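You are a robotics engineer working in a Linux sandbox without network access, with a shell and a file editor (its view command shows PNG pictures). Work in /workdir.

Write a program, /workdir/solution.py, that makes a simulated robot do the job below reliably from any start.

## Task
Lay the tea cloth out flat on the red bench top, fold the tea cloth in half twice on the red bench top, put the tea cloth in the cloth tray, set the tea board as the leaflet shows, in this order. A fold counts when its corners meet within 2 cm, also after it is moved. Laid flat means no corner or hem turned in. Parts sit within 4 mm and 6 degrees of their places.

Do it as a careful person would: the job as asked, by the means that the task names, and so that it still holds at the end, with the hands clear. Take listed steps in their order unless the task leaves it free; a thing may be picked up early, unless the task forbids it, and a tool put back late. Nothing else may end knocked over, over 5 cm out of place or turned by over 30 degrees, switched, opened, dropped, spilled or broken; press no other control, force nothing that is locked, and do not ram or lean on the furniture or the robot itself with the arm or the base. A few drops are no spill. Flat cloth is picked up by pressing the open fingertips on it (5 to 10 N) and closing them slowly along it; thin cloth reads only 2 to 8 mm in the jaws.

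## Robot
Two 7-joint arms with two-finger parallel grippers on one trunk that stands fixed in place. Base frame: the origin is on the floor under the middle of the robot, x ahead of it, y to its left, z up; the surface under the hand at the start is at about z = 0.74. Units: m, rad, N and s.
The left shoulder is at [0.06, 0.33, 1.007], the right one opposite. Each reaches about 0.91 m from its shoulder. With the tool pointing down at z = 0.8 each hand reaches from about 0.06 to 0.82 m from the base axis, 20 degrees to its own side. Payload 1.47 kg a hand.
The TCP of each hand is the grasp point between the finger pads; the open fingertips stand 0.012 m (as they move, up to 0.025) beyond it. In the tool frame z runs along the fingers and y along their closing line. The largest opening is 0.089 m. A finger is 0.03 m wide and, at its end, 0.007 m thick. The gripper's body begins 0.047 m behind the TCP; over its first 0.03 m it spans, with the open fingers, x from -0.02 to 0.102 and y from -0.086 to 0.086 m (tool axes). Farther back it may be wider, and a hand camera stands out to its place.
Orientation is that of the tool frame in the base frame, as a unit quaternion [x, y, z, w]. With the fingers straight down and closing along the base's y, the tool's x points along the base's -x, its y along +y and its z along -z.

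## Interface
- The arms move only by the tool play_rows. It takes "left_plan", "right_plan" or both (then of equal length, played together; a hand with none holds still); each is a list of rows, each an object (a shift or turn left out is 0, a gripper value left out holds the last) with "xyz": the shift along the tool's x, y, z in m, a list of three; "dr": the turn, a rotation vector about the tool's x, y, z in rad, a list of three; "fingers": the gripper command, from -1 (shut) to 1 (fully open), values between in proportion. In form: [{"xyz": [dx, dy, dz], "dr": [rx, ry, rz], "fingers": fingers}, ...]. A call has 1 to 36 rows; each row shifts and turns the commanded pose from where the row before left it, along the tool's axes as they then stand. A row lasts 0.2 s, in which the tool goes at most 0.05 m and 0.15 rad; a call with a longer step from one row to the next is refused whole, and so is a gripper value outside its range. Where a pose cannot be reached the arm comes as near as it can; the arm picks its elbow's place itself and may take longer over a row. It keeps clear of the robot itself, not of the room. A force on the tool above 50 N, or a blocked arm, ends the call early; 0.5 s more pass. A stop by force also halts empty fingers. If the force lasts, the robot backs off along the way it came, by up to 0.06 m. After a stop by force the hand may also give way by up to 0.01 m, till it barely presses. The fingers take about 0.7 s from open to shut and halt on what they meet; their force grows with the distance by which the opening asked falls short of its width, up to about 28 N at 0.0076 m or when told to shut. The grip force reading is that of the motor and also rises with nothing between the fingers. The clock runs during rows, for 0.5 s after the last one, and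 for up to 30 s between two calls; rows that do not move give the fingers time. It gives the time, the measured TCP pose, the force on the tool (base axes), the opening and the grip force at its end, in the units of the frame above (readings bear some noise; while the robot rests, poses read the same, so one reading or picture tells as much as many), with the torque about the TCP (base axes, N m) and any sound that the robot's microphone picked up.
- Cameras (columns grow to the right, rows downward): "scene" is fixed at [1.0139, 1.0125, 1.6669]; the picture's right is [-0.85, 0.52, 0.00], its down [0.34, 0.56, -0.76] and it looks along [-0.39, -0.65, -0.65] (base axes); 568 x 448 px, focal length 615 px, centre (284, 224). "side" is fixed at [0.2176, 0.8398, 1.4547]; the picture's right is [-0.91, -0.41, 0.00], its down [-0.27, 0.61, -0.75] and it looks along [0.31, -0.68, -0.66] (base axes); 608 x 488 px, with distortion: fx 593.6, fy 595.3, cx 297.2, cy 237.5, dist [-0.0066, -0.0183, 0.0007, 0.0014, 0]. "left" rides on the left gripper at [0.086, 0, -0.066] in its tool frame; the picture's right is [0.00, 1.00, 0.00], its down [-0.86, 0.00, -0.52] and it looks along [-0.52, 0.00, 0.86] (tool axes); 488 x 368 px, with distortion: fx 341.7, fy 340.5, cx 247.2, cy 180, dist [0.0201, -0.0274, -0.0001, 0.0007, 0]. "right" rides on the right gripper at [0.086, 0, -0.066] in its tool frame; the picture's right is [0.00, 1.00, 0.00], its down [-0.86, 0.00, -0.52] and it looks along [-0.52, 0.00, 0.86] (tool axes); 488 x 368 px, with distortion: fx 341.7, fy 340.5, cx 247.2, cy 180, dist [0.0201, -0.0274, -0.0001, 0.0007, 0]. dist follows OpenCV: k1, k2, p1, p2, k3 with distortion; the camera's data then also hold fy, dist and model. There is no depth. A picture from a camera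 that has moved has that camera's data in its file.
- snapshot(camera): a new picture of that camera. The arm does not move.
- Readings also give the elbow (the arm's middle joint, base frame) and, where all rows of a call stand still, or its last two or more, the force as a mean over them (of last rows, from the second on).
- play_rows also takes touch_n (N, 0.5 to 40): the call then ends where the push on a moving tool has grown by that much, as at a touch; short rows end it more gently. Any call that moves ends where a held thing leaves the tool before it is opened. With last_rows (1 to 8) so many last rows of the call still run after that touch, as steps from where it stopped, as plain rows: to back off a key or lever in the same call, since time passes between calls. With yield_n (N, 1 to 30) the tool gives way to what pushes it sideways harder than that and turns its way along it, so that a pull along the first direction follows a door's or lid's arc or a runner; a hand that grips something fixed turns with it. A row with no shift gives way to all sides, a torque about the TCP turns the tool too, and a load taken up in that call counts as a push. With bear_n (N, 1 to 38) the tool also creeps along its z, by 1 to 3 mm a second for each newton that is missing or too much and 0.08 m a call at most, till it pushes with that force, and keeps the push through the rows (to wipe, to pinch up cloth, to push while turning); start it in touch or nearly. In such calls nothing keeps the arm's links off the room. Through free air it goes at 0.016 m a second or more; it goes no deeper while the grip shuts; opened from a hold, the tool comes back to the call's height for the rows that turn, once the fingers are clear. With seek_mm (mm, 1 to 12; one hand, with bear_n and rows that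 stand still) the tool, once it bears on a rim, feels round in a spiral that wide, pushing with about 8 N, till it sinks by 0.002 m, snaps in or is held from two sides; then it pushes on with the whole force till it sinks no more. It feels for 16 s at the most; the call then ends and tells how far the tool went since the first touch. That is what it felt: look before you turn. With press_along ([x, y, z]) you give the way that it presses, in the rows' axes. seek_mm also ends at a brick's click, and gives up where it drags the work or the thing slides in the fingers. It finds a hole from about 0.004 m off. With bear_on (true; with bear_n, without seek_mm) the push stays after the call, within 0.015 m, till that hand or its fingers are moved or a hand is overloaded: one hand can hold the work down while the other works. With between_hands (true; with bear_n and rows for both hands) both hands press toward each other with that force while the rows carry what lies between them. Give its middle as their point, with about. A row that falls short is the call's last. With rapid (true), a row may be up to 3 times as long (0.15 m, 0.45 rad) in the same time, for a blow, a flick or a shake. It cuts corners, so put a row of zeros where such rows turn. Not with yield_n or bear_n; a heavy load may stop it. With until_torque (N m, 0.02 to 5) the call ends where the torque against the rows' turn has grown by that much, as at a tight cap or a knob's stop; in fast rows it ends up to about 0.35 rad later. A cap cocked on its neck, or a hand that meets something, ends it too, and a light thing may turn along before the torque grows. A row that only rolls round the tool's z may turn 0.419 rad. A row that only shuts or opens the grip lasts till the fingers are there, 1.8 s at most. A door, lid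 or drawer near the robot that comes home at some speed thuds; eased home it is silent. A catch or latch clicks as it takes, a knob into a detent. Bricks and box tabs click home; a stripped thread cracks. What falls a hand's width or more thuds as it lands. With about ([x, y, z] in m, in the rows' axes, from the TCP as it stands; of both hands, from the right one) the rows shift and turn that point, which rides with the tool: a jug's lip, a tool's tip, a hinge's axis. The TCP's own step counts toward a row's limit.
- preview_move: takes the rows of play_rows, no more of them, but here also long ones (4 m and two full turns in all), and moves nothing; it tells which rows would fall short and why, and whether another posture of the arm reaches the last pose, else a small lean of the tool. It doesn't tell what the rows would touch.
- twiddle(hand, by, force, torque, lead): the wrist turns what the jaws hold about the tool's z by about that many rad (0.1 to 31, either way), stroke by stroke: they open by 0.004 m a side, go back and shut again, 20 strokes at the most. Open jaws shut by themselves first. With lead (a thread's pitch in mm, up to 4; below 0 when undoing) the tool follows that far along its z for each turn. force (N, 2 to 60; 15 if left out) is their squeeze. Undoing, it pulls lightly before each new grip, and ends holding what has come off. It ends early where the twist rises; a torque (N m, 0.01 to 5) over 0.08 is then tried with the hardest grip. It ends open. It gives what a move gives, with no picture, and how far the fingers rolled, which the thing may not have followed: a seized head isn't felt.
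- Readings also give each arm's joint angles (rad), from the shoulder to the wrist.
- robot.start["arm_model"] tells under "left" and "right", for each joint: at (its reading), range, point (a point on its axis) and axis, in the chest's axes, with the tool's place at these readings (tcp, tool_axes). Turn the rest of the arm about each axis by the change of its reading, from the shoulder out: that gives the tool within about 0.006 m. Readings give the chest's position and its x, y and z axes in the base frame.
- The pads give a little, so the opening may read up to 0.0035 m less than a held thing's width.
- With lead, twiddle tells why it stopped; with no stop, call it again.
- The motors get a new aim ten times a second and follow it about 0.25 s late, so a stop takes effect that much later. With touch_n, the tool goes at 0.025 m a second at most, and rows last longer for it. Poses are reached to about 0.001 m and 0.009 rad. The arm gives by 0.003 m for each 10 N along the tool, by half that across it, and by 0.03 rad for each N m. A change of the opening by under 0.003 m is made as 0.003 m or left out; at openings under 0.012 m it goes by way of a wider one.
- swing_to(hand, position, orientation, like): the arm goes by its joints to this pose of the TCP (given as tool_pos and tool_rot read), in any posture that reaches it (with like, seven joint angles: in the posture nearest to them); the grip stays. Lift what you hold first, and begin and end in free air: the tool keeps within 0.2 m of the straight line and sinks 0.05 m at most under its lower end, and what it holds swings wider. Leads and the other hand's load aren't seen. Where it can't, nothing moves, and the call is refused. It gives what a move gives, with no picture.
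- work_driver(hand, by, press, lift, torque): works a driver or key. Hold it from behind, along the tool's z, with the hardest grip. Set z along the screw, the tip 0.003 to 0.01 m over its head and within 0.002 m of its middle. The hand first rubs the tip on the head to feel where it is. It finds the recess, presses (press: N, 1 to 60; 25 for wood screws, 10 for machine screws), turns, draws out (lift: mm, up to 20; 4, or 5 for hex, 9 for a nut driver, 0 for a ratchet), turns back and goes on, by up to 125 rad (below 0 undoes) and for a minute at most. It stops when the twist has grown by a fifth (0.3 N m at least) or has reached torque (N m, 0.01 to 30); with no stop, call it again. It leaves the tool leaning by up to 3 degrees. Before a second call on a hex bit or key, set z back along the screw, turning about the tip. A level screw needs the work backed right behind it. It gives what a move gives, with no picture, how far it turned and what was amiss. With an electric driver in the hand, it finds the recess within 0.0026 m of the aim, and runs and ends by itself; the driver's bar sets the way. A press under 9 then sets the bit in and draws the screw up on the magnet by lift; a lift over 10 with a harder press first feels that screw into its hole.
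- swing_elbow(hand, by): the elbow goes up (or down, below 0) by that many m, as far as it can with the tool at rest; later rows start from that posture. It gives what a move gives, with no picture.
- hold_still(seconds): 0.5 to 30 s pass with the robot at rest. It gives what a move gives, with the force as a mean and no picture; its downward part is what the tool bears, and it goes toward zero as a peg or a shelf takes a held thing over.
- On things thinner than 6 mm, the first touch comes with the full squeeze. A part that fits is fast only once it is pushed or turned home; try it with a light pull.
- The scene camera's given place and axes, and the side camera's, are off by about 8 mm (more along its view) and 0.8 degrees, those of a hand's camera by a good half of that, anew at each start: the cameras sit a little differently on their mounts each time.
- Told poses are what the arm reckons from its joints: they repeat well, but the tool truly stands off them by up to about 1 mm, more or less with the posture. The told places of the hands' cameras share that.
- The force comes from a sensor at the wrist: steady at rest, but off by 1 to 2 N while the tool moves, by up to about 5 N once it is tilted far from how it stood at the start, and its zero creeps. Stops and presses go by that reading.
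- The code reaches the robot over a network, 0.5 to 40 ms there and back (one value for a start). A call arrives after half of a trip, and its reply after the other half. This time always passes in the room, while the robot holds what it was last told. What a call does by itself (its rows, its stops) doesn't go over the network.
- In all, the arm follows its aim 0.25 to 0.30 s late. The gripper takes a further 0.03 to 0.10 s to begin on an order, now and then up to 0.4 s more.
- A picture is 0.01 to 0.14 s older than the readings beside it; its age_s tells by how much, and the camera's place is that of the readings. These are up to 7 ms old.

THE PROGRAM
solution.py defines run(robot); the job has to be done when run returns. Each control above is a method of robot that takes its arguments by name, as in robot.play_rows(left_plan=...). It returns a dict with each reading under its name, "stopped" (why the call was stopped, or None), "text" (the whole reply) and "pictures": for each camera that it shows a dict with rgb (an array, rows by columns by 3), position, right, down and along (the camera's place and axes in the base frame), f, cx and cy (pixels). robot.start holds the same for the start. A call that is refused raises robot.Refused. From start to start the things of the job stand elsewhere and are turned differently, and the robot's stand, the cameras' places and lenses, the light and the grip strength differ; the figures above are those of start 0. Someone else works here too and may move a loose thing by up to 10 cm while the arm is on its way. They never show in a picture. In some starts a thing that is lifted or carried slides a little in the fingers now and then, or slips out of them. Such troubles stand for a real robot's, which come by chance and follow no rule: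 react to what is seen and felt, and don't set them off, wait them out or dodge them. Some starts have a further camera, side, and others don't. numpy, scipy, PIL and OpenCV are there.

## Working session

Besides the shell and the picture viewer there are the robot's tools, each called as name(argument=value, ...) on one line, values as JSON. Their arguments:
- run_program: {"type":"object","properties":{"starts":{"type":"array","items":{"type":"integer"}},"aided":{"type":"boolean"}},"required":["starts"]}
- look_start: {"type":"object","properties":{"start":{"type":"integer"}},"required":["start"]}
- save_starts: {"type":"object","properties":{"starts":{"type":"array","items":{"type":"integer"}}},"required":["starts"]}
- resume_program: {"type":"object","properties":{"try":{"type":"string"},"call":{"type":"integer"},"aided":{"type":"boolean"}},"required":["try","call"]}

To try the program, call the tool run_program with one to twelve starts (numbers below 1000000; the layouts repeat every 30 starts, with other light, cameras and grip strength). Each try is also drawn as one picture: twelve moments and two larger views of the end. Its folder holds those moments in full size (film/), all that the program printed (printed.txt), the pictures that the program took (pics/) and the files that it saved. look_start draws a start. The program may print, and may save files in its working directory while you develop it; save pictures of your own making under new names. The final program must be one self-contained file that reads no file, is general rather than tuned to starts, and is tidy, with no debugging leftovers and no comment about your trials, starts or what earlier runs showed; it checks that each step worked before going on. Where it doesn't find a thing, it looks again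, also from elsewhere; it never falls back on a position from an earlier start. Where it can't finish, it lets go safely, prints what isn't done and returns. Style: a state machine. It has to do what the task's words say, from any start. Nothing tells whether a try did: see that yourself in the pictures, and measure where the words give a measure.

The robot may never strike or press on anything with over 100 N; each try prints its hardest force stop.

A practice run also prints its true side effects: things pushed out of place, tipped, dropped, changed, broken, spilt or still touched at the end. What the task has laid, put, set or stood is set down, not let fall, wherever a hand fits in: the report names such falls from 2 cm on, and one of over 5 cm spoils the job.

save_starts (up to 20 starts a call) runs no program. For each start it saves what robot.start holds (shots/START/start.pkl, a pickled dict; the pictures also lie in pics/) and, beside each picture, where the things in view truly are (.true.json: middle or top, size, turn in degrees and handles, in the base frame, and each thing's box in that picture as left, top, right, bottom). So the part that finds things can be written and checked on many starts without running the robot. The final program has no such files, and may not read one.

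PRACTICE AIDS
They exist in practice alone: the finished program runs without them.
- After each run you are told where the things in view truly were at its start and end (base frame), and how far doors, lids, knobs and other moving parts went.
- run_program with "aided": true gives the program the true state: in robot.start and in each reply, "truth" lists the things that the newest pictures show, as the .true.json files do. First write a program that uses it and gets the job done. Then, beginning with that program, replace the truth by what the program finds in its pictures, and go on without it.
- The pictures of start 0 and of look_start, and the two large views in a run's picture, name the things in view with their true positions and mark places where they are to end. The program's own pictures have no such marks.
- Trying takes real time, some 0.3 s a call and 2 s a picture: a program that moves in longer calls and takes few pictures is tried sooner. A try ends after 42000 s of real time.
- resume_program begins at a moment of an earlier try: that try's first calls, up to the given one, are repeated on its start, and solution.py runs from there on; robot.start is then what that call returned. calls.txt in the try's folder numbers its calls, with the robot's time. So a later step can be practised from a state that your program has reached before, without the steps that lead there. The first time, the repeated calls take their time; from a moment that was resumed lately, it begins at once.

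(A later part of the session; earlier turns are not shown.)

```bash
cd /workdir; ls; wc -l dev/m_*.py solution_138.py
```

```text
dev
dev_075
dev_086
dev_087
dev_094
dev_099
dev_100
dev_106
dev_119
dev_123
dev_127
dev_131
dev_132
dev_135
dev_138
pics
runs
shots
solution.py
solution_138.py
start0
view
   150 dev/m_arm.py
   365 dev/m_bench.py
   861 dev/m_cloth.py
   153 dev/m_geo.py
   236 dev/m_job.py
   283 dev/m_parts.py
   101 dev/m_view.py
  2130 solution_138.py
  4279 total
```

```bash
cd /workdir; cat dev/m_cloth.py | sed -n 1,520p
```

```text
CLOTH_SIDE = 0.295
CHECK = 0.0297
FIRST_STRIPES = np.array([0.003, 0.025])  # how far from a hem the first stripe of the check may lie
SHUT_TIP = tip_length(0.003)
PLEAT, SMALL_PLEAT = 0.055, 0.044
HEM_INSET = 0.014
BLUNT = 0.0105
TOW_RANGE = 0.085
SIDE_OPENING = 0.06
FLAP_IN_JAWS = np.array([0.73, 0.56, -0.0163])  # how far the hem lands beyond the jaws, by the cloth that is missing outside them and that shows in them
FLAP_TRACK = (  # in the second fold: how far the hand still has to go, its shift to the first fold, its height and its lean
    (0.18, 0, 0.05, 0.4), (0.13, 0, 0.05, 0.2), (0.06, 0, 0.042, 0.1), (0.015, 0.0015, 0.028, -0.1), (0, 0.0025, 0.018, -0.45))


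def tips_at(hand, xy, height, yaw, lean=(0, 0)):
    """The pose with the shut fingertips at a height over a place of the bench."""
    return pose_at(hand, above(xy, height), yaw, lean, beyond=SHUT_TIP)


def splay(hand, way):
    """The lean about a line along which both hands work that keeps each arm on its own side."""
    return -0.25 * SIDE[hand] * way[0] * across(way)


def level_lean(hand, xy, yaw, lean):
    """A lean together with what a far place needs, made about the closing line so that both fingertips stay level."""
    outward = tips_at(hand, xy, 0, yaw, lean)[4:] - lean
    return heading(yaw) * np.clip(heading(yaw) @ lean + outward @ outward / (outward @ heading(yaw) + 1e-9), -0.6, 0.6)


def outline_of(mask, grid):
    """The edge of a region, anticlockwise, as points 2 mm apart."""
    found = cv2.findContours(mask.astype(np.uint8), cv2.RETR_EXTERNAL, cv2.CHAIN_APPROX_NONE)[0]
    edge = max(found, key=len)[:, 0, ::-1].astype(float)
    edge = grid.low + grid.cell * ndimage.gaussian_filter1d(edge, 1.5, axis=0, mode="wrap")
    edge = np.vstack([edge, edge[:1]])
    run = np.r_[0, np.cumsum(norm(np.diff(edge, axis=0)))]
    even = np.arange(0, run[-1], 0.002)
    edge = np.c_[np.interp(even, run, edge[:, 0]), np.interp(even, run, edge[:, 1])]
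    return edge if cv2.contourArea(edge.astype(np.float32), True) > 0 else edge[::-1]


def fit_line(points):
    way = np.linalg.svd(points - points.mean(0), full_matrices=False)[2][0]
    return points.mean(0), way * np.sign(way @ (points[-1] - points[0]) + 1e-12)


def crossing(first, second):
    (p, e), (q, f) = first, second
    return p + e * np.linalg.solve(np.c_[e, -f], q - p)[0]


Hem = namedtuple("Hem", "way length")
Corner = namedtuple("Corner", "at hems skew index")
Lay = namedtuple("Lay", "grips pleat trail bearing")  # the pinches at a hem, which way along x the cloth is to trail, and which of its sides
Tuck = namedtuple("Tuck", "at outward depth")  # the middle of an edge that is turned under, the way that it faces, and how far it goes under


def bend_of(edge, span):
    """How far an outline turns at each point, over so many points to either side."""
    return np.angle(((np.roll(edge, -span, 0) - edge) @ [1, 1j]) / ((edge - np.roll(edge, span, 0)) @ [1, 1j]))


def peaks_of(bend, least):
    return np.flatnonzero((bend == ndimage.maximum_filter1d(bend, 15, mode="wrap")) & (bend > least))


def corners_of(edge):
    """The corners of an outline, with the straight edges that leave them."""
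    corners = []
    for i in peaks_of(bend_of(edge, 9), 0.84):
        lines, hems = [], []
        for way in (1, -1):
            points = edge[(i + way * np.arange(160)) % len(edge)]
            count = 10
            while count < 159:
                sag = (points[3:count + 1] - points[3]) @ across(unit(points[count + 1] - points[3]))
                if abs(sag).max() > 0.003 + 0.00005 * count:
                    break
                count += 1
            lines.append(fit_line(points[3:min(count, 36)]))
            hems.append(Hem(lines[-1][1], count * 0.002))
        angle = np.arccos(np.clip(hems[0].way @ hems[1].way, -1, 1))
        if 0.5 < angle < 2.3:
            tip = crossing(*lines)
            corners.append(Corner(tip if norm(tip - edge[i]) < 0.008 else edge[i], hems, abs(angle - PI / 2), i))
    return corners


def quad_of(edge):
    """The four corners that the straight sides of a roughly rectangular outline make."""
    box = cv2.boxPoints(cv2.minAreaRect((edge * 1000).astype(np.float32))) / 1000
    lines = []
    for p, q in zip(box, np.roll(box, -1, 0)):
        along, off = (edge - p) @ unit(q - p) / norm(q - p), abs((edge - p) @ across(unit(q - p)))
        points = edge[(along > 0.1) & (along < 0.9) & (off < 0.03)]
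        lines.append(fit_line(points if len(points) >= 10 else np.array([p, q])))
    return np.array([crossing(lines[i - 1], lines[i]) for i in range(4)])


def cloth_cells(view, grid, level):
    """The cells that show cloth at a level. Above that of the bench it lies in the tray, whose wood is nearer to its tint."""
    image, shown = view.plan(grid, BENCH_Z + level, view.tints())
    mask = shown & (image[..., 0] > (0.345 if level > 0.01 else 0.3)) & (image[..., 1] > -0.17) & (image[..., 2] > -0.9)
    return ndimage.binary_opening(ndimage.binary_closing(mask, iterations=2))


def inward_of(edge, span):
    """The way into a region at each point of its outline."""
    ways = np.roll(edge, -span, 0) - np.roll(edge, span, 0)
    return ways[:, ::-1] * [-1, 1] / norm(ways)[:, None]


def beat_along(edge, light, grid):
    """For each point of an outline, how well the check repeats along it: well at a hem, badly at a fold on the bias."""
    rows = grid.sample(light, edge[:, None] + np.arange(0.004, 0.021, 0.004)[:, None] * inward_of(edge, 5)[:, None])
    rows -= ndimage.gaussian_filter1d(rows, 7, axis=0, mode="wrap")
    wave = rows.mean(1) * np.exp(2j * PI * 0.002 * np.arange(len(edge)) / CHECK)
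    real, imaginary, power = ndimage.gaussian_filter1d([wave.real, wave.imag, (rows ** 2).mean(1)], 10, mode="wrap")
    return 2 * (real ** 2 + imaginary ** 2) / (power + 1e-9)


def stripes_from(edge, light, grid):
    """For each point of an outline, the strength and phase of the stripes that run beside it, as a complex number."""
    depths = np.arange(0.003, 0.003 + CHECK, 0.001)
    rows = grid.sample(light, edge[:, None] + depths[:, None] * inward_of(edge, 9)[:, None])
    rows = rows.mean(1, keepdims=True) - rows
    return (rows * np.exp(2j * PI * depths / CHECK)).mean(1) / (rows.std(1) + 1e-9)


def weave_of(points, light):
    """The bearing of the check's stripes, within a quarter turn."""
    bearings = np.radians(np.arange(180))
    waves = np.exp(2j * PI / CHECK * points @ [np.cos(bearings), np.sin(bearings)])
    return bearings[abs((light - light.mean()) @ waves).reshape(2, -1).sum(0).argmax()]


class Sight:
    """The cloth as it lies in a picture."""

    def __init__(self, view, grid, allowed, level):
        image, shown = view.plan(grid, BENCH_Z + level)
        mask = largest(ndimage.binary_fill_holes(cloth_cells(view, grid, level) & allowed))
        self.area = mask.sum() * grid.cell ** 2
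        if self.area < 0.004:
            raise Trouble("the cloth is not in view")
        self.edge = outline_of(mask, grid)
        light = np.log(image[..., 0] + np.float32(10))
        self.beat, self.stripes = beat_along(self.edge, light, grid), stripes_from(self.edge, light, grid)
        self.centre = grid.points()[mask].mean(0)
        self.weave = weave_of(grid.points()[mask][::3], light[mask][::3])
        depth = ndimage.distance_transform_edt(mask)
        self.core = grid.points()[depth > 0.8 * depth.max()]
        self.inner = grid.points()[depth > min(0.028 / grid.cell, 0.8 * depth.max())]
        room = ndimage.distance_transform_edt(shown & allowed) * grid.cell
        self.corners = [c for c in corners_of(self.edge) if grid.sample(room, c.at) > 0.004]
        self.quad = quad_of(self.edge)
        self.sides = norm(self.quad - np.roll(self.quad, 1, 0))
        self.middles = (self.quad + np.roll(self.quad, 1, 0)) / 2
        self.tips, self.cuts = map(np.array, zip(*[self.corner_near(i) for i in range(4)]))

    def corner_near(self, i):
        """Where the hems at a corner of the quad meet, and how far short of that the cloth ends."""
        corner = self.quad[i]
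        out = unit(unit(corner - self.quad[i - 1]) + unit(corner - self.quad[i - 3]))
        at = np.argmax(self.edge @ out)
        lines = [fit_line(self.edge[(at + way * np.arange(14, 34)) % len(self.edge)]) for way in (1, -1)]
        if abs(lines[0][1] @ lines[1][1]) > 0.6:
            return corner, max((corner - self.edge[at]) @ out, 0.02)
        tip = crossing(*lines)
        return tip, max((tip - self.edge[at]) @ out, (corner - self.edge[at]) @ out - 0.003)

    def dent(self):
        """How far the outline falls back from the quad, away from its corners."""
        inward = np.array([(self.edge - p) @ across(unit(q - p)) for p, q in zip(self.quad, np.roll(self.quad, -1, 0))])
        return abs(inward).min(0)[norm(self.edge[:, None] - self.quad).min(1) > 0.02].max()

    def open_share(self):
        return self.area / CLOTH_SIDE ** 2

    def blunt_towards(self, way):
        """How much more is missing at the corners on the side that a way points to than at the others."""
        return np.sign((self.quad - self.centre) @ way) @ np.clip(self.cuts - 0.007, 0, 0.03)

    def hem_fit(self, way):
        """How well the stripes fit a hem on the side that a way points to."""
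        side = ((self.edge - self.centre) @ way > 0) & (abs((self.edge - self.centre) @ across(way)) < 0.09)
        return (self.stripes[side].mean() * np.exp(-2j * PI * FIRST_STRIPES / CHECK)).real.max()

    def short_towards(self, way):
        """How short the cloth is along a way, weighted by how likely it is turned under on that side."""
        doubt = np.clip(0.7 + 4 * (self.hem_fit(-way) - self.hem_fit(way)), -0.5, 1.3)
        return doubt * np.clip(CLOTH_SIDE - 0.012 - np.ptp(self.edge @ way), 0, 0.03)

    def corner_gap(self, bearing):
        """How far apart the corners of the folded cloth show in its outline, if its first fold faces about this way."""
        ways = self.middles - np.roll(self.middles, 2, 0)
        way = unit(ways[np.argmax(ways @ heading(bearing))])
        tips = [self.edge[np.argmax(self.edge @ (left * across(way) - back * way))] for left, back in ((1, 0.3), (0.3, 1))]
        return norm(tips[0] - tips[1])

    def is_flat(self):
        return self.open_share() > 0.97 and self.sides.min() > 0.285 and self.cuts.max() < BLUNT and self.dent() < 0.008

    def is_stack(self):
        return 0.12 < self.sides.min() and self.sides.max() < 0.175 and self.dent() < 0.02

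    def is_folded(self, bearing):
        return self.is_stack() and np.ptp(self.sides) < 0.017 and self.dent() < 0.01 and self.corner_gap(bearing) < 0.0205

    def stretches(self):
        """Stretches of the outline that may be hems, as their likelihood and indices, the likeliest first."""
        edge, count = self.edge, len(self.edge)
        bend = bend_of(edge, 12).clip(0, 1.5)
        total = np.r_[0, np.cumsum(np.tile(self.beat - 0.22, 3))] * 0.002
        first, steps = np.mgrid[:count, 60:152]
        last = (first + steps) % count
        scores = total[first + steps] - total[first] + norm(edge[last] - edge[first]) - 0.002 * steps + 0.02 * (bend[first] + bend[last])
        while scores.max() > 0.06:
            best = np.unravel_index(scores.argmax(), scores.shape)
            yield scores[best], (first[best] + np.arange(steps[best] + 1)) % count
            scores[abs((first + steps / 2 - first[best] - steps[best] / 2 + count / 2) % count - count / 2) < 70] = 0

    def span_and_sag(self, path):
        """How far apart the ends of a stretch are, and how far its points lie inward of the line between them."""
        points = self.edge[path] - self.edge[path[0]]
        return norm(points[-1]), points @ across(unit(points[-1]))

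    def tucks(self, tried):
        """The edges at which the cloth is narrower than it should be, the worst first, and those last that face ways already tried."""
        hull = cv2.approxPolyDP(cv2.convexHull((1000 * self.edge).astype(np.float32)), 3.5, True)[:, 0] / 1000
        options = []
        for start, end in zip(hull, np.roll(hull, -1, 0)):
            outward = across(unit(end - start)) * np.sign(across(end - start) @ (start - self.centre))
            depth = CLOTH_SIDE * abs(turned(outward, -self.weave)).sum() - np.ptp(self.edge @ outward)
            if depth > 0.008 and norm(end - start) > 0.014:
                doubt = np.clip(1 + 3 * (self.hem_fit(-outward) - self.hem_fit(outward)), 0.5, 1.5) if norm(end - start) > 0.15 else 1
                repeats = sum(outward @ way > 0.85 for way in tried)
                options.append((min(depth, norm(end - start) / 2) * doubt / (1 + 3 * repeats), Tuck((start + end) / 2, outward, depth)))
        dbg(log, "tucks", [(round(1000 * w), round(angle_of(t.outward), 1), round(1000 * t.depth)) for w, t in options])
        return [tuck for _, tuck in sorted(options, key=lambda option: -option[0])]

    def whole_hems(self):
        """The hems that lie nearly straight, anticlockwise: each end's place and the way along the hem from there."""
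        hems = []
        for score, path in self.stretches():
            span, sag = self.span_and_sag(path)
            if score > 0.085 and span > 0.235 and abs(sag).max() < 0.033:
                lines = [(self.edge[own[0]], *fit_line(self.edge[own[5:38]])) for own in (path, path[::-1])]
                hems.append([(middle + way * (way @ (end - middle)), way) for end, middle, way in lines])
        return hems

    def straight_sides(self):
        """The same for the sides of the quad, as far as the outline keeps to them."""
        hems = []
        for start, end in zip(self.quad, np.roll(self.quad, -1, 0)):
            way = unit(end - start) * np.sign(across(end - start) @ (self.centre - start))
            runs = (self.edge[abs((self.edge - start) @ across(way)) < 0.009] - start) @ way
            if len(runs) and np.ptp(runs) > 0.21:
                ends = [self.edge[np.argmin(norm(self.edge - start - run * way))] for run in (runs.min() + 0.02, runs.max() - 0.02)]
                hems.append([(ends[0] - 0.02 * way, way), (ends[1] + 0.02 * way, -way)])
        return hems

    def slack_hems(self):
        """Pairs of spots on the cloth that a slack hem may join, the likelier ones first. One spot is at the sharper end,
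        the other well short of the rounder end, where the cloth may be rolled under."""
        count, bend, options = len(self.edge), bend_of(self.edge, 9), []
        spots = self.edge + 0.018 * inward_of(self.edge, 9)
        for first, last in permutations(peaks_of(bend, 0.75), 2):
            path = (first + np.arange((last - first) % count + 1)) % count
            span, sag = self.span_and_sag(path)
            if 70 < len(path) < 165 and span > 0.11:
                detour = 0.002 * len(path) - span + sag.min()
                score = 0.002 * self.beat[path].sum() - 3 * detour + 0.08 * bend[path].min() + 0.04 * (bend[first] + bend[last])
                options.append((score, spots[path[[0, -28] if bend[first] > bend[last] else [-1, 27]]]))
        return [pair for _, pair in sorted(options, key=lambda option: -option[0])]


def lay_track(length, drag):
    """How far a hand still has to go, and its height, as it lays down what hangs from it."""
    arc = [(1.0, 1.0, 1.0), (0.66, 0.79, 0.5), (0.24, 0.39, 0.3), (0.06, 0.16, 0.2)]
    return ([(length + drag + 0.025, length + 0.025)]
            + [(length * far + drag * share, length * high) for far, high, share in arc] + [(0, 0.01)])


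def scrape_track(far):
    """The same for a cloth whose end is let down over an edge so far away, and then drawn back across it."""
    return [(far - run, high) for run, high in ((-0.025, 0.31), (-0.025, 0.235), (0.07, 0.185), (0.17, 0.09), (0.215, 0.04), (far - 0.01, 0.03), (far, 0.01))]


class Cloth:
    """Looks at the cloth, pinches it and lets it go."""

    def __init__(self, arms, bench):
        self.arms, self.bench = arms, bench
        self.inward, self.missed = {}, False

    def look(self, hand, at, distance=0.5, level=0.002, within=None):
        grid = Grid(at - 0.3, at + 0.3, 0.0015)
        self.arms.move({hand: view_pose(above(at - [0.06 * distance, 0], 0), distance, PI, hand=hand)}, width=OPEN)
        view = self.arms.view(hand)
        sight = Sight(view, grid, within.distance(grid.points()) < 0.04 if within else self.bench.open_cells(grid), level)
        dbg(show_sight, self, view, sight, grid)
        return sight

    def retire(self, hands):
        self.arms.shift(hands, [0, 0, 0.1])
        self.arms.park(hands)

    def lift_off(self, hands):
        """Takes hands off the cloth, slowly at first, and opens them in case it has caught between the fingers."""
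        self.arms.nudge({hand: [np.array([0, 0, z]) for z in (0.0007,) * 5 + (0.01, 0.015)] for hand in hands})
        self.arms.grip(hands, 0.06)
        self.retire(hands)

    def holds(self, hand):
        return 0.0006 < self.arms.width(hand) < 0.012

    def let_go(self):
        """Lays down whatever hangs from the hands, and takes them away."""
        arms, zone = self.arms, self.bench.zone
        holders = [hand for hand in HANDS if self.holds(hand) and arms.tip(hand)[2] > BENCH_Z + 0.04]
        away = [hand for hand in HANDS if hand not in holders and norm(arms.pose(hand)[:3] - arms.rest[hand][:3]) > 0.03]
        for hand in away:
            arms.grip([hand], np.clip(arms.width(hand) + 0.02, 0.05, OPEN))
        for hand in sorted(away, key=lambda hand: -arms.pose(hand)[0]):
            arms.shift([hand], [0, 0, max(BENCH_Z + 0.16 - arms.pose(hand)[2], 0)], step=0.02, rapid=False)
            arms.park([hand])
        if holders:
            arms.move({hand: [tips_at(hand, zone + [far, SIDE[hand] * 0.1], high, arms.pose(hand)[3])
                              for far, high in ((0.05, 0.3), (0.02, 0.15), (-0.1, 0.03))] for hand in holders}, step=0.03, rapid=False)
            arms.grip(holders, 0.05)
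            arms.shift(holders, [0, 0, 0.05], step=0.02, rapid=False)
            self.retire(holders)

    def grip_yaw(self, hand, place, way, turn=None):
        """The yaw for jaws that close along a way; with a turn, they are to lay out the cloth afterwards."""
        ends = [] if turn is None else [self.bench.zone + [x, SIDE[hand] * 0.15] for x in (-0.15, 0.15)]
        changes = np.array([0] + [turn + easy_yaw(hand, place) - easy_yaw(hand, end) for end in ends])

        def cost(yaw):
            strain = abs(twist(hand, place, yaw) + changes).max()
            facing = heading(yaw + (turn or 0))
            distances, heights = self.bench.surroundings(place - 0.09 * heading(yaw))
            return (max(strain, 2.2) + 10 * max(strain - 2.8, 0) + max(facing[1] * SIDE[hand], 0) + 0.05 * facing[0]
                    + 100 * max(0.045 - distances[heights > 0.07].min(), 0))
        return min((angle_of(way) + PI / 2, angle_of(way) - PI / 2), key=cost)

    def strain(self, places, yaws, splayed=False):
        """How hard it is for both hands to work at these places at once."""
        gap = min(arm_gap({hand: tips_at(hand, places[hand], z, yaws[hand], splayed * splay(hand, across(heading(yaws[hand])))) for hand in HANDS})
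                  for z in (0, 0.12))
        return 10 * sum(max(reach(hand, places[hand]) - 0.66, 0) for hand in HANDS) + 100 * max(-0.003 - gap, 0)

    def pinch(self, grips, width, lead=1.0, lift=0.025, splayed=False):
        """Gathers a pleat. Each hand's grip is the place of its outer finger, the way to its inner
        finger and its yaw; with a lead of 1 the inner finger stays put, with 0 both move alike."""
        arms = self.arms
        ways = {}
        for hand, (place, inward, yaw) in grips.items():
            middle = place + inward * (width / 2 + 0.0035)
            lean = level_lean(hand, middle, yaw, splayed * splay(hand, inward))
            ways[hand] = [pose_at(hand, above(middle, z), yaw, lean, tip_length(width)) for z in (0.12, 0.035)]
        arms.cross(ways, width=width)
        for hand in grips:
            arms.shift([hand], [0, 0, BENCH_Z - 0.008 - arms.tip(hand)[2]], step=0.005, touch_n=3)
        self.inward.update({hand: rotation(arms.pose(hand)).T @ np.r_[grips[hand][1], 0] for hand in grips})
        self.slide_jaws(grips, np.r_[np.arange(width, 0.0125, -0.006), 0], lead, 9)
        arms.shift(grips, [0, 0, lift], step=0.0125, rapid=False)
        dbg(st, arms, "held", grips)
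        if not all(self.holds(hand) for hand in grips):
            self.unpinch(grips, width, lead)
            raise Trouble("the pinch holds no cloth")

    def slide_jaws(self, hands, widths, lead, force):
        plans = {hand: [{}, {}] + [{"fingers": finger_command(new), "xyz": (self.inward[hand] * lead * (old - new) / 2).tolist()}
                                   for old, new in zip(widths, widths[1:])] + [{}] for hand in hands}
        self.arms.play(plans, bear_n=force)

    def unpinch(self, hands, width=PLEAT, lead=1.0, floor=0.002):
        """Presses the pleats down and draws them out again."""
        arms = self.arms
        arms.move({hand: arms.pose(hand) + [0, 0, BENCH_Z + floor - arms.tip(hand)[2], 0, 0, 0] for hand in hands}, step=0.01)
        self.slide_jaws(hands, np.r_[0.003, np.arange(0.012, width + 0.008, 0.006)], lead, 6)
        arms.shift(hands, [0, 0, 0.04], step=0.02, rapid=False)

    def slip_off(self, hand, width, *then):
        """Opens a hand a little and draws it back along its fingers."""
        arms = self.arms
        arms.grip([hand], width)
        pose = arms.pose(hand)
        arms.move({hand: [pose - np.r_[0.033 * rotation(pose)[:, 2], 0, 0, 0], *then]}, step=0.02)


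class Spreader(Cloth):
    """Gets the cloth to lie flat."""

    def take_up(self, sight, bearing):
        """Takes the cloth by the top of a heap, or else by a pleat of its upper layer on one side, and lifts it. Returns the hand."""
        arms = self.arms
        top, place = (points[np.argmax(points @ heading(bearing))] for points in (sight.core, sight.inner))
        hand = "left" if reach("left", place) < max(reach("right", place), 0.62) else "right"
        way = across(unit(place - SHOULDER[hand][:2]))
        yaw = self.grip_yaw(hand, place, way)
        if sight.open_share() < 0.6 and sight.dent() > 0.02:
            arms.move({hand: [tips_at(hand, top, z, yaw) for z in (0.13, 0.075)]}, width=0.04)
            arms.move({hand: tips_at(hand, top, 0.02, yaw)}, step=0.005, touch_n=2)
            arms.grip([hand], 0)
            dbg(st, arms, "ridge", [hand])
            if not self.holds(hand):
                arms.grip([hand], 0.06)
        if not self.holds(hand):
            self.pinch({hand: (place - 0.025 * way, way, yaw)}, 0.043, 0)
            if sight.is_stack() and arms.width(hand) > 0.0036:
                self.unpinch([hand], 0.043, 0)
                self.pinch({hand: (place - 0.0215 * way, way, yaw)}, 0.036, 0)
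        arms.move({hand: tips_at(hand, arms.tip(hand), 0.42, yaw)}, step=0.03)
        return hand

    def put_down(self, hand, place, spread):
        """Lets down what hangs from a hand, drawing it out by so much to either side of a place."""
        spots = [(place + [0, SIDE[hand] * spread * share], high) for share, high in ((-0.7, 0.42), (-0.7, 0.32), (0.2, 0.15), (1, 0.03))]
        self.arms.move({hand: [tips_at(hand, spot, high, easy_yaw(hand, place)) for spot, high in spots]}, step=0.03)
        self.arms.grip([hand], 0.05)
        self.lift_off([hand])

    def stretch(self, most):
        arms = self.arms
        apart = arms.tip("left") - arms.tip("right")
        arms.move({hand: arms.pose(hand) + np.r_[SIDE[hand] * unit(apart) * (most - norm(apart)) / 2, 0, 0, 0] for hand in HANDS},
                  step=0.005, touch_n=1.5)
        dbg(log, "stretch", norm(apart), norm(arms.tip("left") - arms.tip("right")))
        return norm(arms.tip("left") - arms.tip("right"))

    def lay_pair(self, trail):
        """Lifts the hem that both hands hold, squares it to the robot and lays it down, trailing to +x or -x.
        Trailing to -x, the bench's edge scrapes out what is turned under."""
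        arms, zone = self.arms, self.bench.zone
        apart = (arms.tip("left") - arms.tip("right"))[:2]
        middle = (arms.tip("left") + arms.tip("right"))[:2] / 2
        turn, most = wrap(PI / 2 - angle_of(apart)), norm(apart) + 0.03
        yaws = {hand: arms.pose(hand)[3] for hand in HANDS}

        def both(centre, high, span, done, lean):
            line, homeward = heading(angle_of(apart) + done * turn), np.interp(centre[0], [0.15, 0.33], [0.8, 0]) * (high > 0.15)
            return {hand: tips_at(hand, centre + SIDE[hand] * line * span / 2, high, yaws[hand] + done * turn,
                                  splay(hand, line) - SIDE[hand] * lean * line - [homeward, 0]) for hand in HANDS}

        def follow(stages, step):
            arms.move({hand: [stage[hand] for stage in stages] for hand in HANDS}, step=step)

        def crowding(end):
            places = [end + [0, SIDE[hand] * (most + 0.06) / 2] for hand in HANDS]
            return max(0.025 - self.bench.surroundings(places)[0].min(), 0)

        x = max(zone[0] - trail * (CLOTH_SIDE / 2 - HEM_INSET), 0.28)
        end = min((np.array([x, zone[1] + shift]) for shift in (0, 0.02, -0.02, 0.04, -0.04, 0.06, -0.06)), key=crowding)
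        room = self.bench.far - 0.03 - end[0] if trail > 0 else end[0] - 0.2
        track = lay_track(0.285, np.clip(room - 0.31, 0.01, 0.05))
        if trail < 0 and end[0] - self.bench.near < 0.42:
            track = scrape_track(end[0] - self.bench.near)
        start, top = end + [trail * track[0][0], 0], track[0][1] + 0.02
        span = min(norm(apart) - 0.005, 0.29)
        lifted = middle + 0.6 * (zone - middle)
        follow([both(middle, 0.08, span, 0, 0.1), both(lifted, top, span, 0, 0.2)]
               + [both(lifted + done * (start - lifted), top, span, done, 0.2) for done in (0.25, 0.5, 0.75, 1)], 0.035)
        span = self.stretch(most) - 0.004
        follow([both(end + [trail * far, 0], high, span, 1, 0.2 * min(high / 0.1, 1)) for far, high in track[:-1]]
               + [both(end, 0.028, span, 1, 0), both(end, 0.006, span - 0.03, 1, 0)], 0.03)

    def drag(self, ways, width):
        """Presses each hand on the cloth at the first of its poses, and takes it through the others."""
        arms = self.arms
        arms.cross({hand: [way[0] + [0, 0, z, 0, 0, 0] for z in (0.14, 0.05)] for hand, way in ways.items()}, width=width)
        for hand in ways:
            arms.shift([hand], [0, 0, -0.063], step=0.005, touch_n=3)
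        dbg(st, arms, "pressed", list(ways))
        if max(arms.tip(hand)[2] for hand in ways) > BENCH_Z + 0.025:
            raise Trouble("something hard lies under the cloth")
        arms.move({hand: way + np.array([0, 0, arms.pose(hand)[2] - way[0][2], 0, 0, 0]) for hand, way in ways.items()}, step=0.015, bear_n=5)
        dbg(st, arms, "drawn", list(ways))
        self.lift_off(list(ways))

    def slide_way(self, sight, points, way, most):
        """The poses, by hand, for sliding the cloth by the foremost of some points as far as there is room, and how far that is."""
        offsets = points - sight.centre
        place = points[np.argmax(offsets @ way - 0.7 * abs(offsets @ across(way)))]
        runs = np.linspace(0, max(most, 0), int(abs(most) / 0.02) + 2)
        outlines = sight.edge[::8] + runs[:, None, None] * way
        room = np.minimum(self.bench.surroundings(outlines)[0].min(-1), self.bench.inset(outlines))
        free = (room > np.minimum(room[0] - 0.002, 0.008)).all(1)
        options = []
        for hand, turn in product(HANDS, (0, 0.8, -0.8, 1.5, -1.5)):
            places = place + runs[:, None] * way
            poses = np.array([tips_at(hand, at, 0.003, easy_yaw(hand, places.mean(0)) + turn) for at in places])
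            gaps = self.bench.gaps(poses, 0.03)
            count = max(np.argmin(np.r_[free & (gaps > 0.007) & (abs(reach(hand, places) - 0.505) < 0.225), False]), 1)
            options.append((runs[count - 1] + min(gaps[:count].min(), 0.02) - 0.05 * abs(reach(hand, places).mean() - 0.47) - 0.003 * abs(turn),
                            {hand: poses[:count]}, runs[count - 1]))
        return max(options, key=lambda option: option[0])[1:]

    def slide_heap(self, sight, place):
        """Slides the cloth as it lies to a place. Returns whether the way was free."""
        by = place - sight.centre
        ways, run = self.slide_way(sight, sight.core, unit(by), norm(by))
        dbg(log, "slide", by, run)
        if run > 0.03:
            self.drag(ways, 0.03)
        return run > 0.03

    def shift_heap(self, sight):
        """Slides the cloth off a part or away from what stands by it, or else lifts it away."""
        bench, covered = self.bench, self.bench.covered()
        goal, most = (3 * sight.centre - 2 * covered[0].at, 0.09) if covered else (bench.zone, 0.16)
        options = [(way, *self.slide_way(sight, sight.core, way, most)) for way in FAN[::2]]
        _, ways, run = max(options, key=lambda option: 2 * option[2] - norm(sight.centre + option[2] * option[0] - goal))
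        dbg(log, "shift", run)
        if run > 0.07:
            self.drag(ways, 0.03)
            return
```

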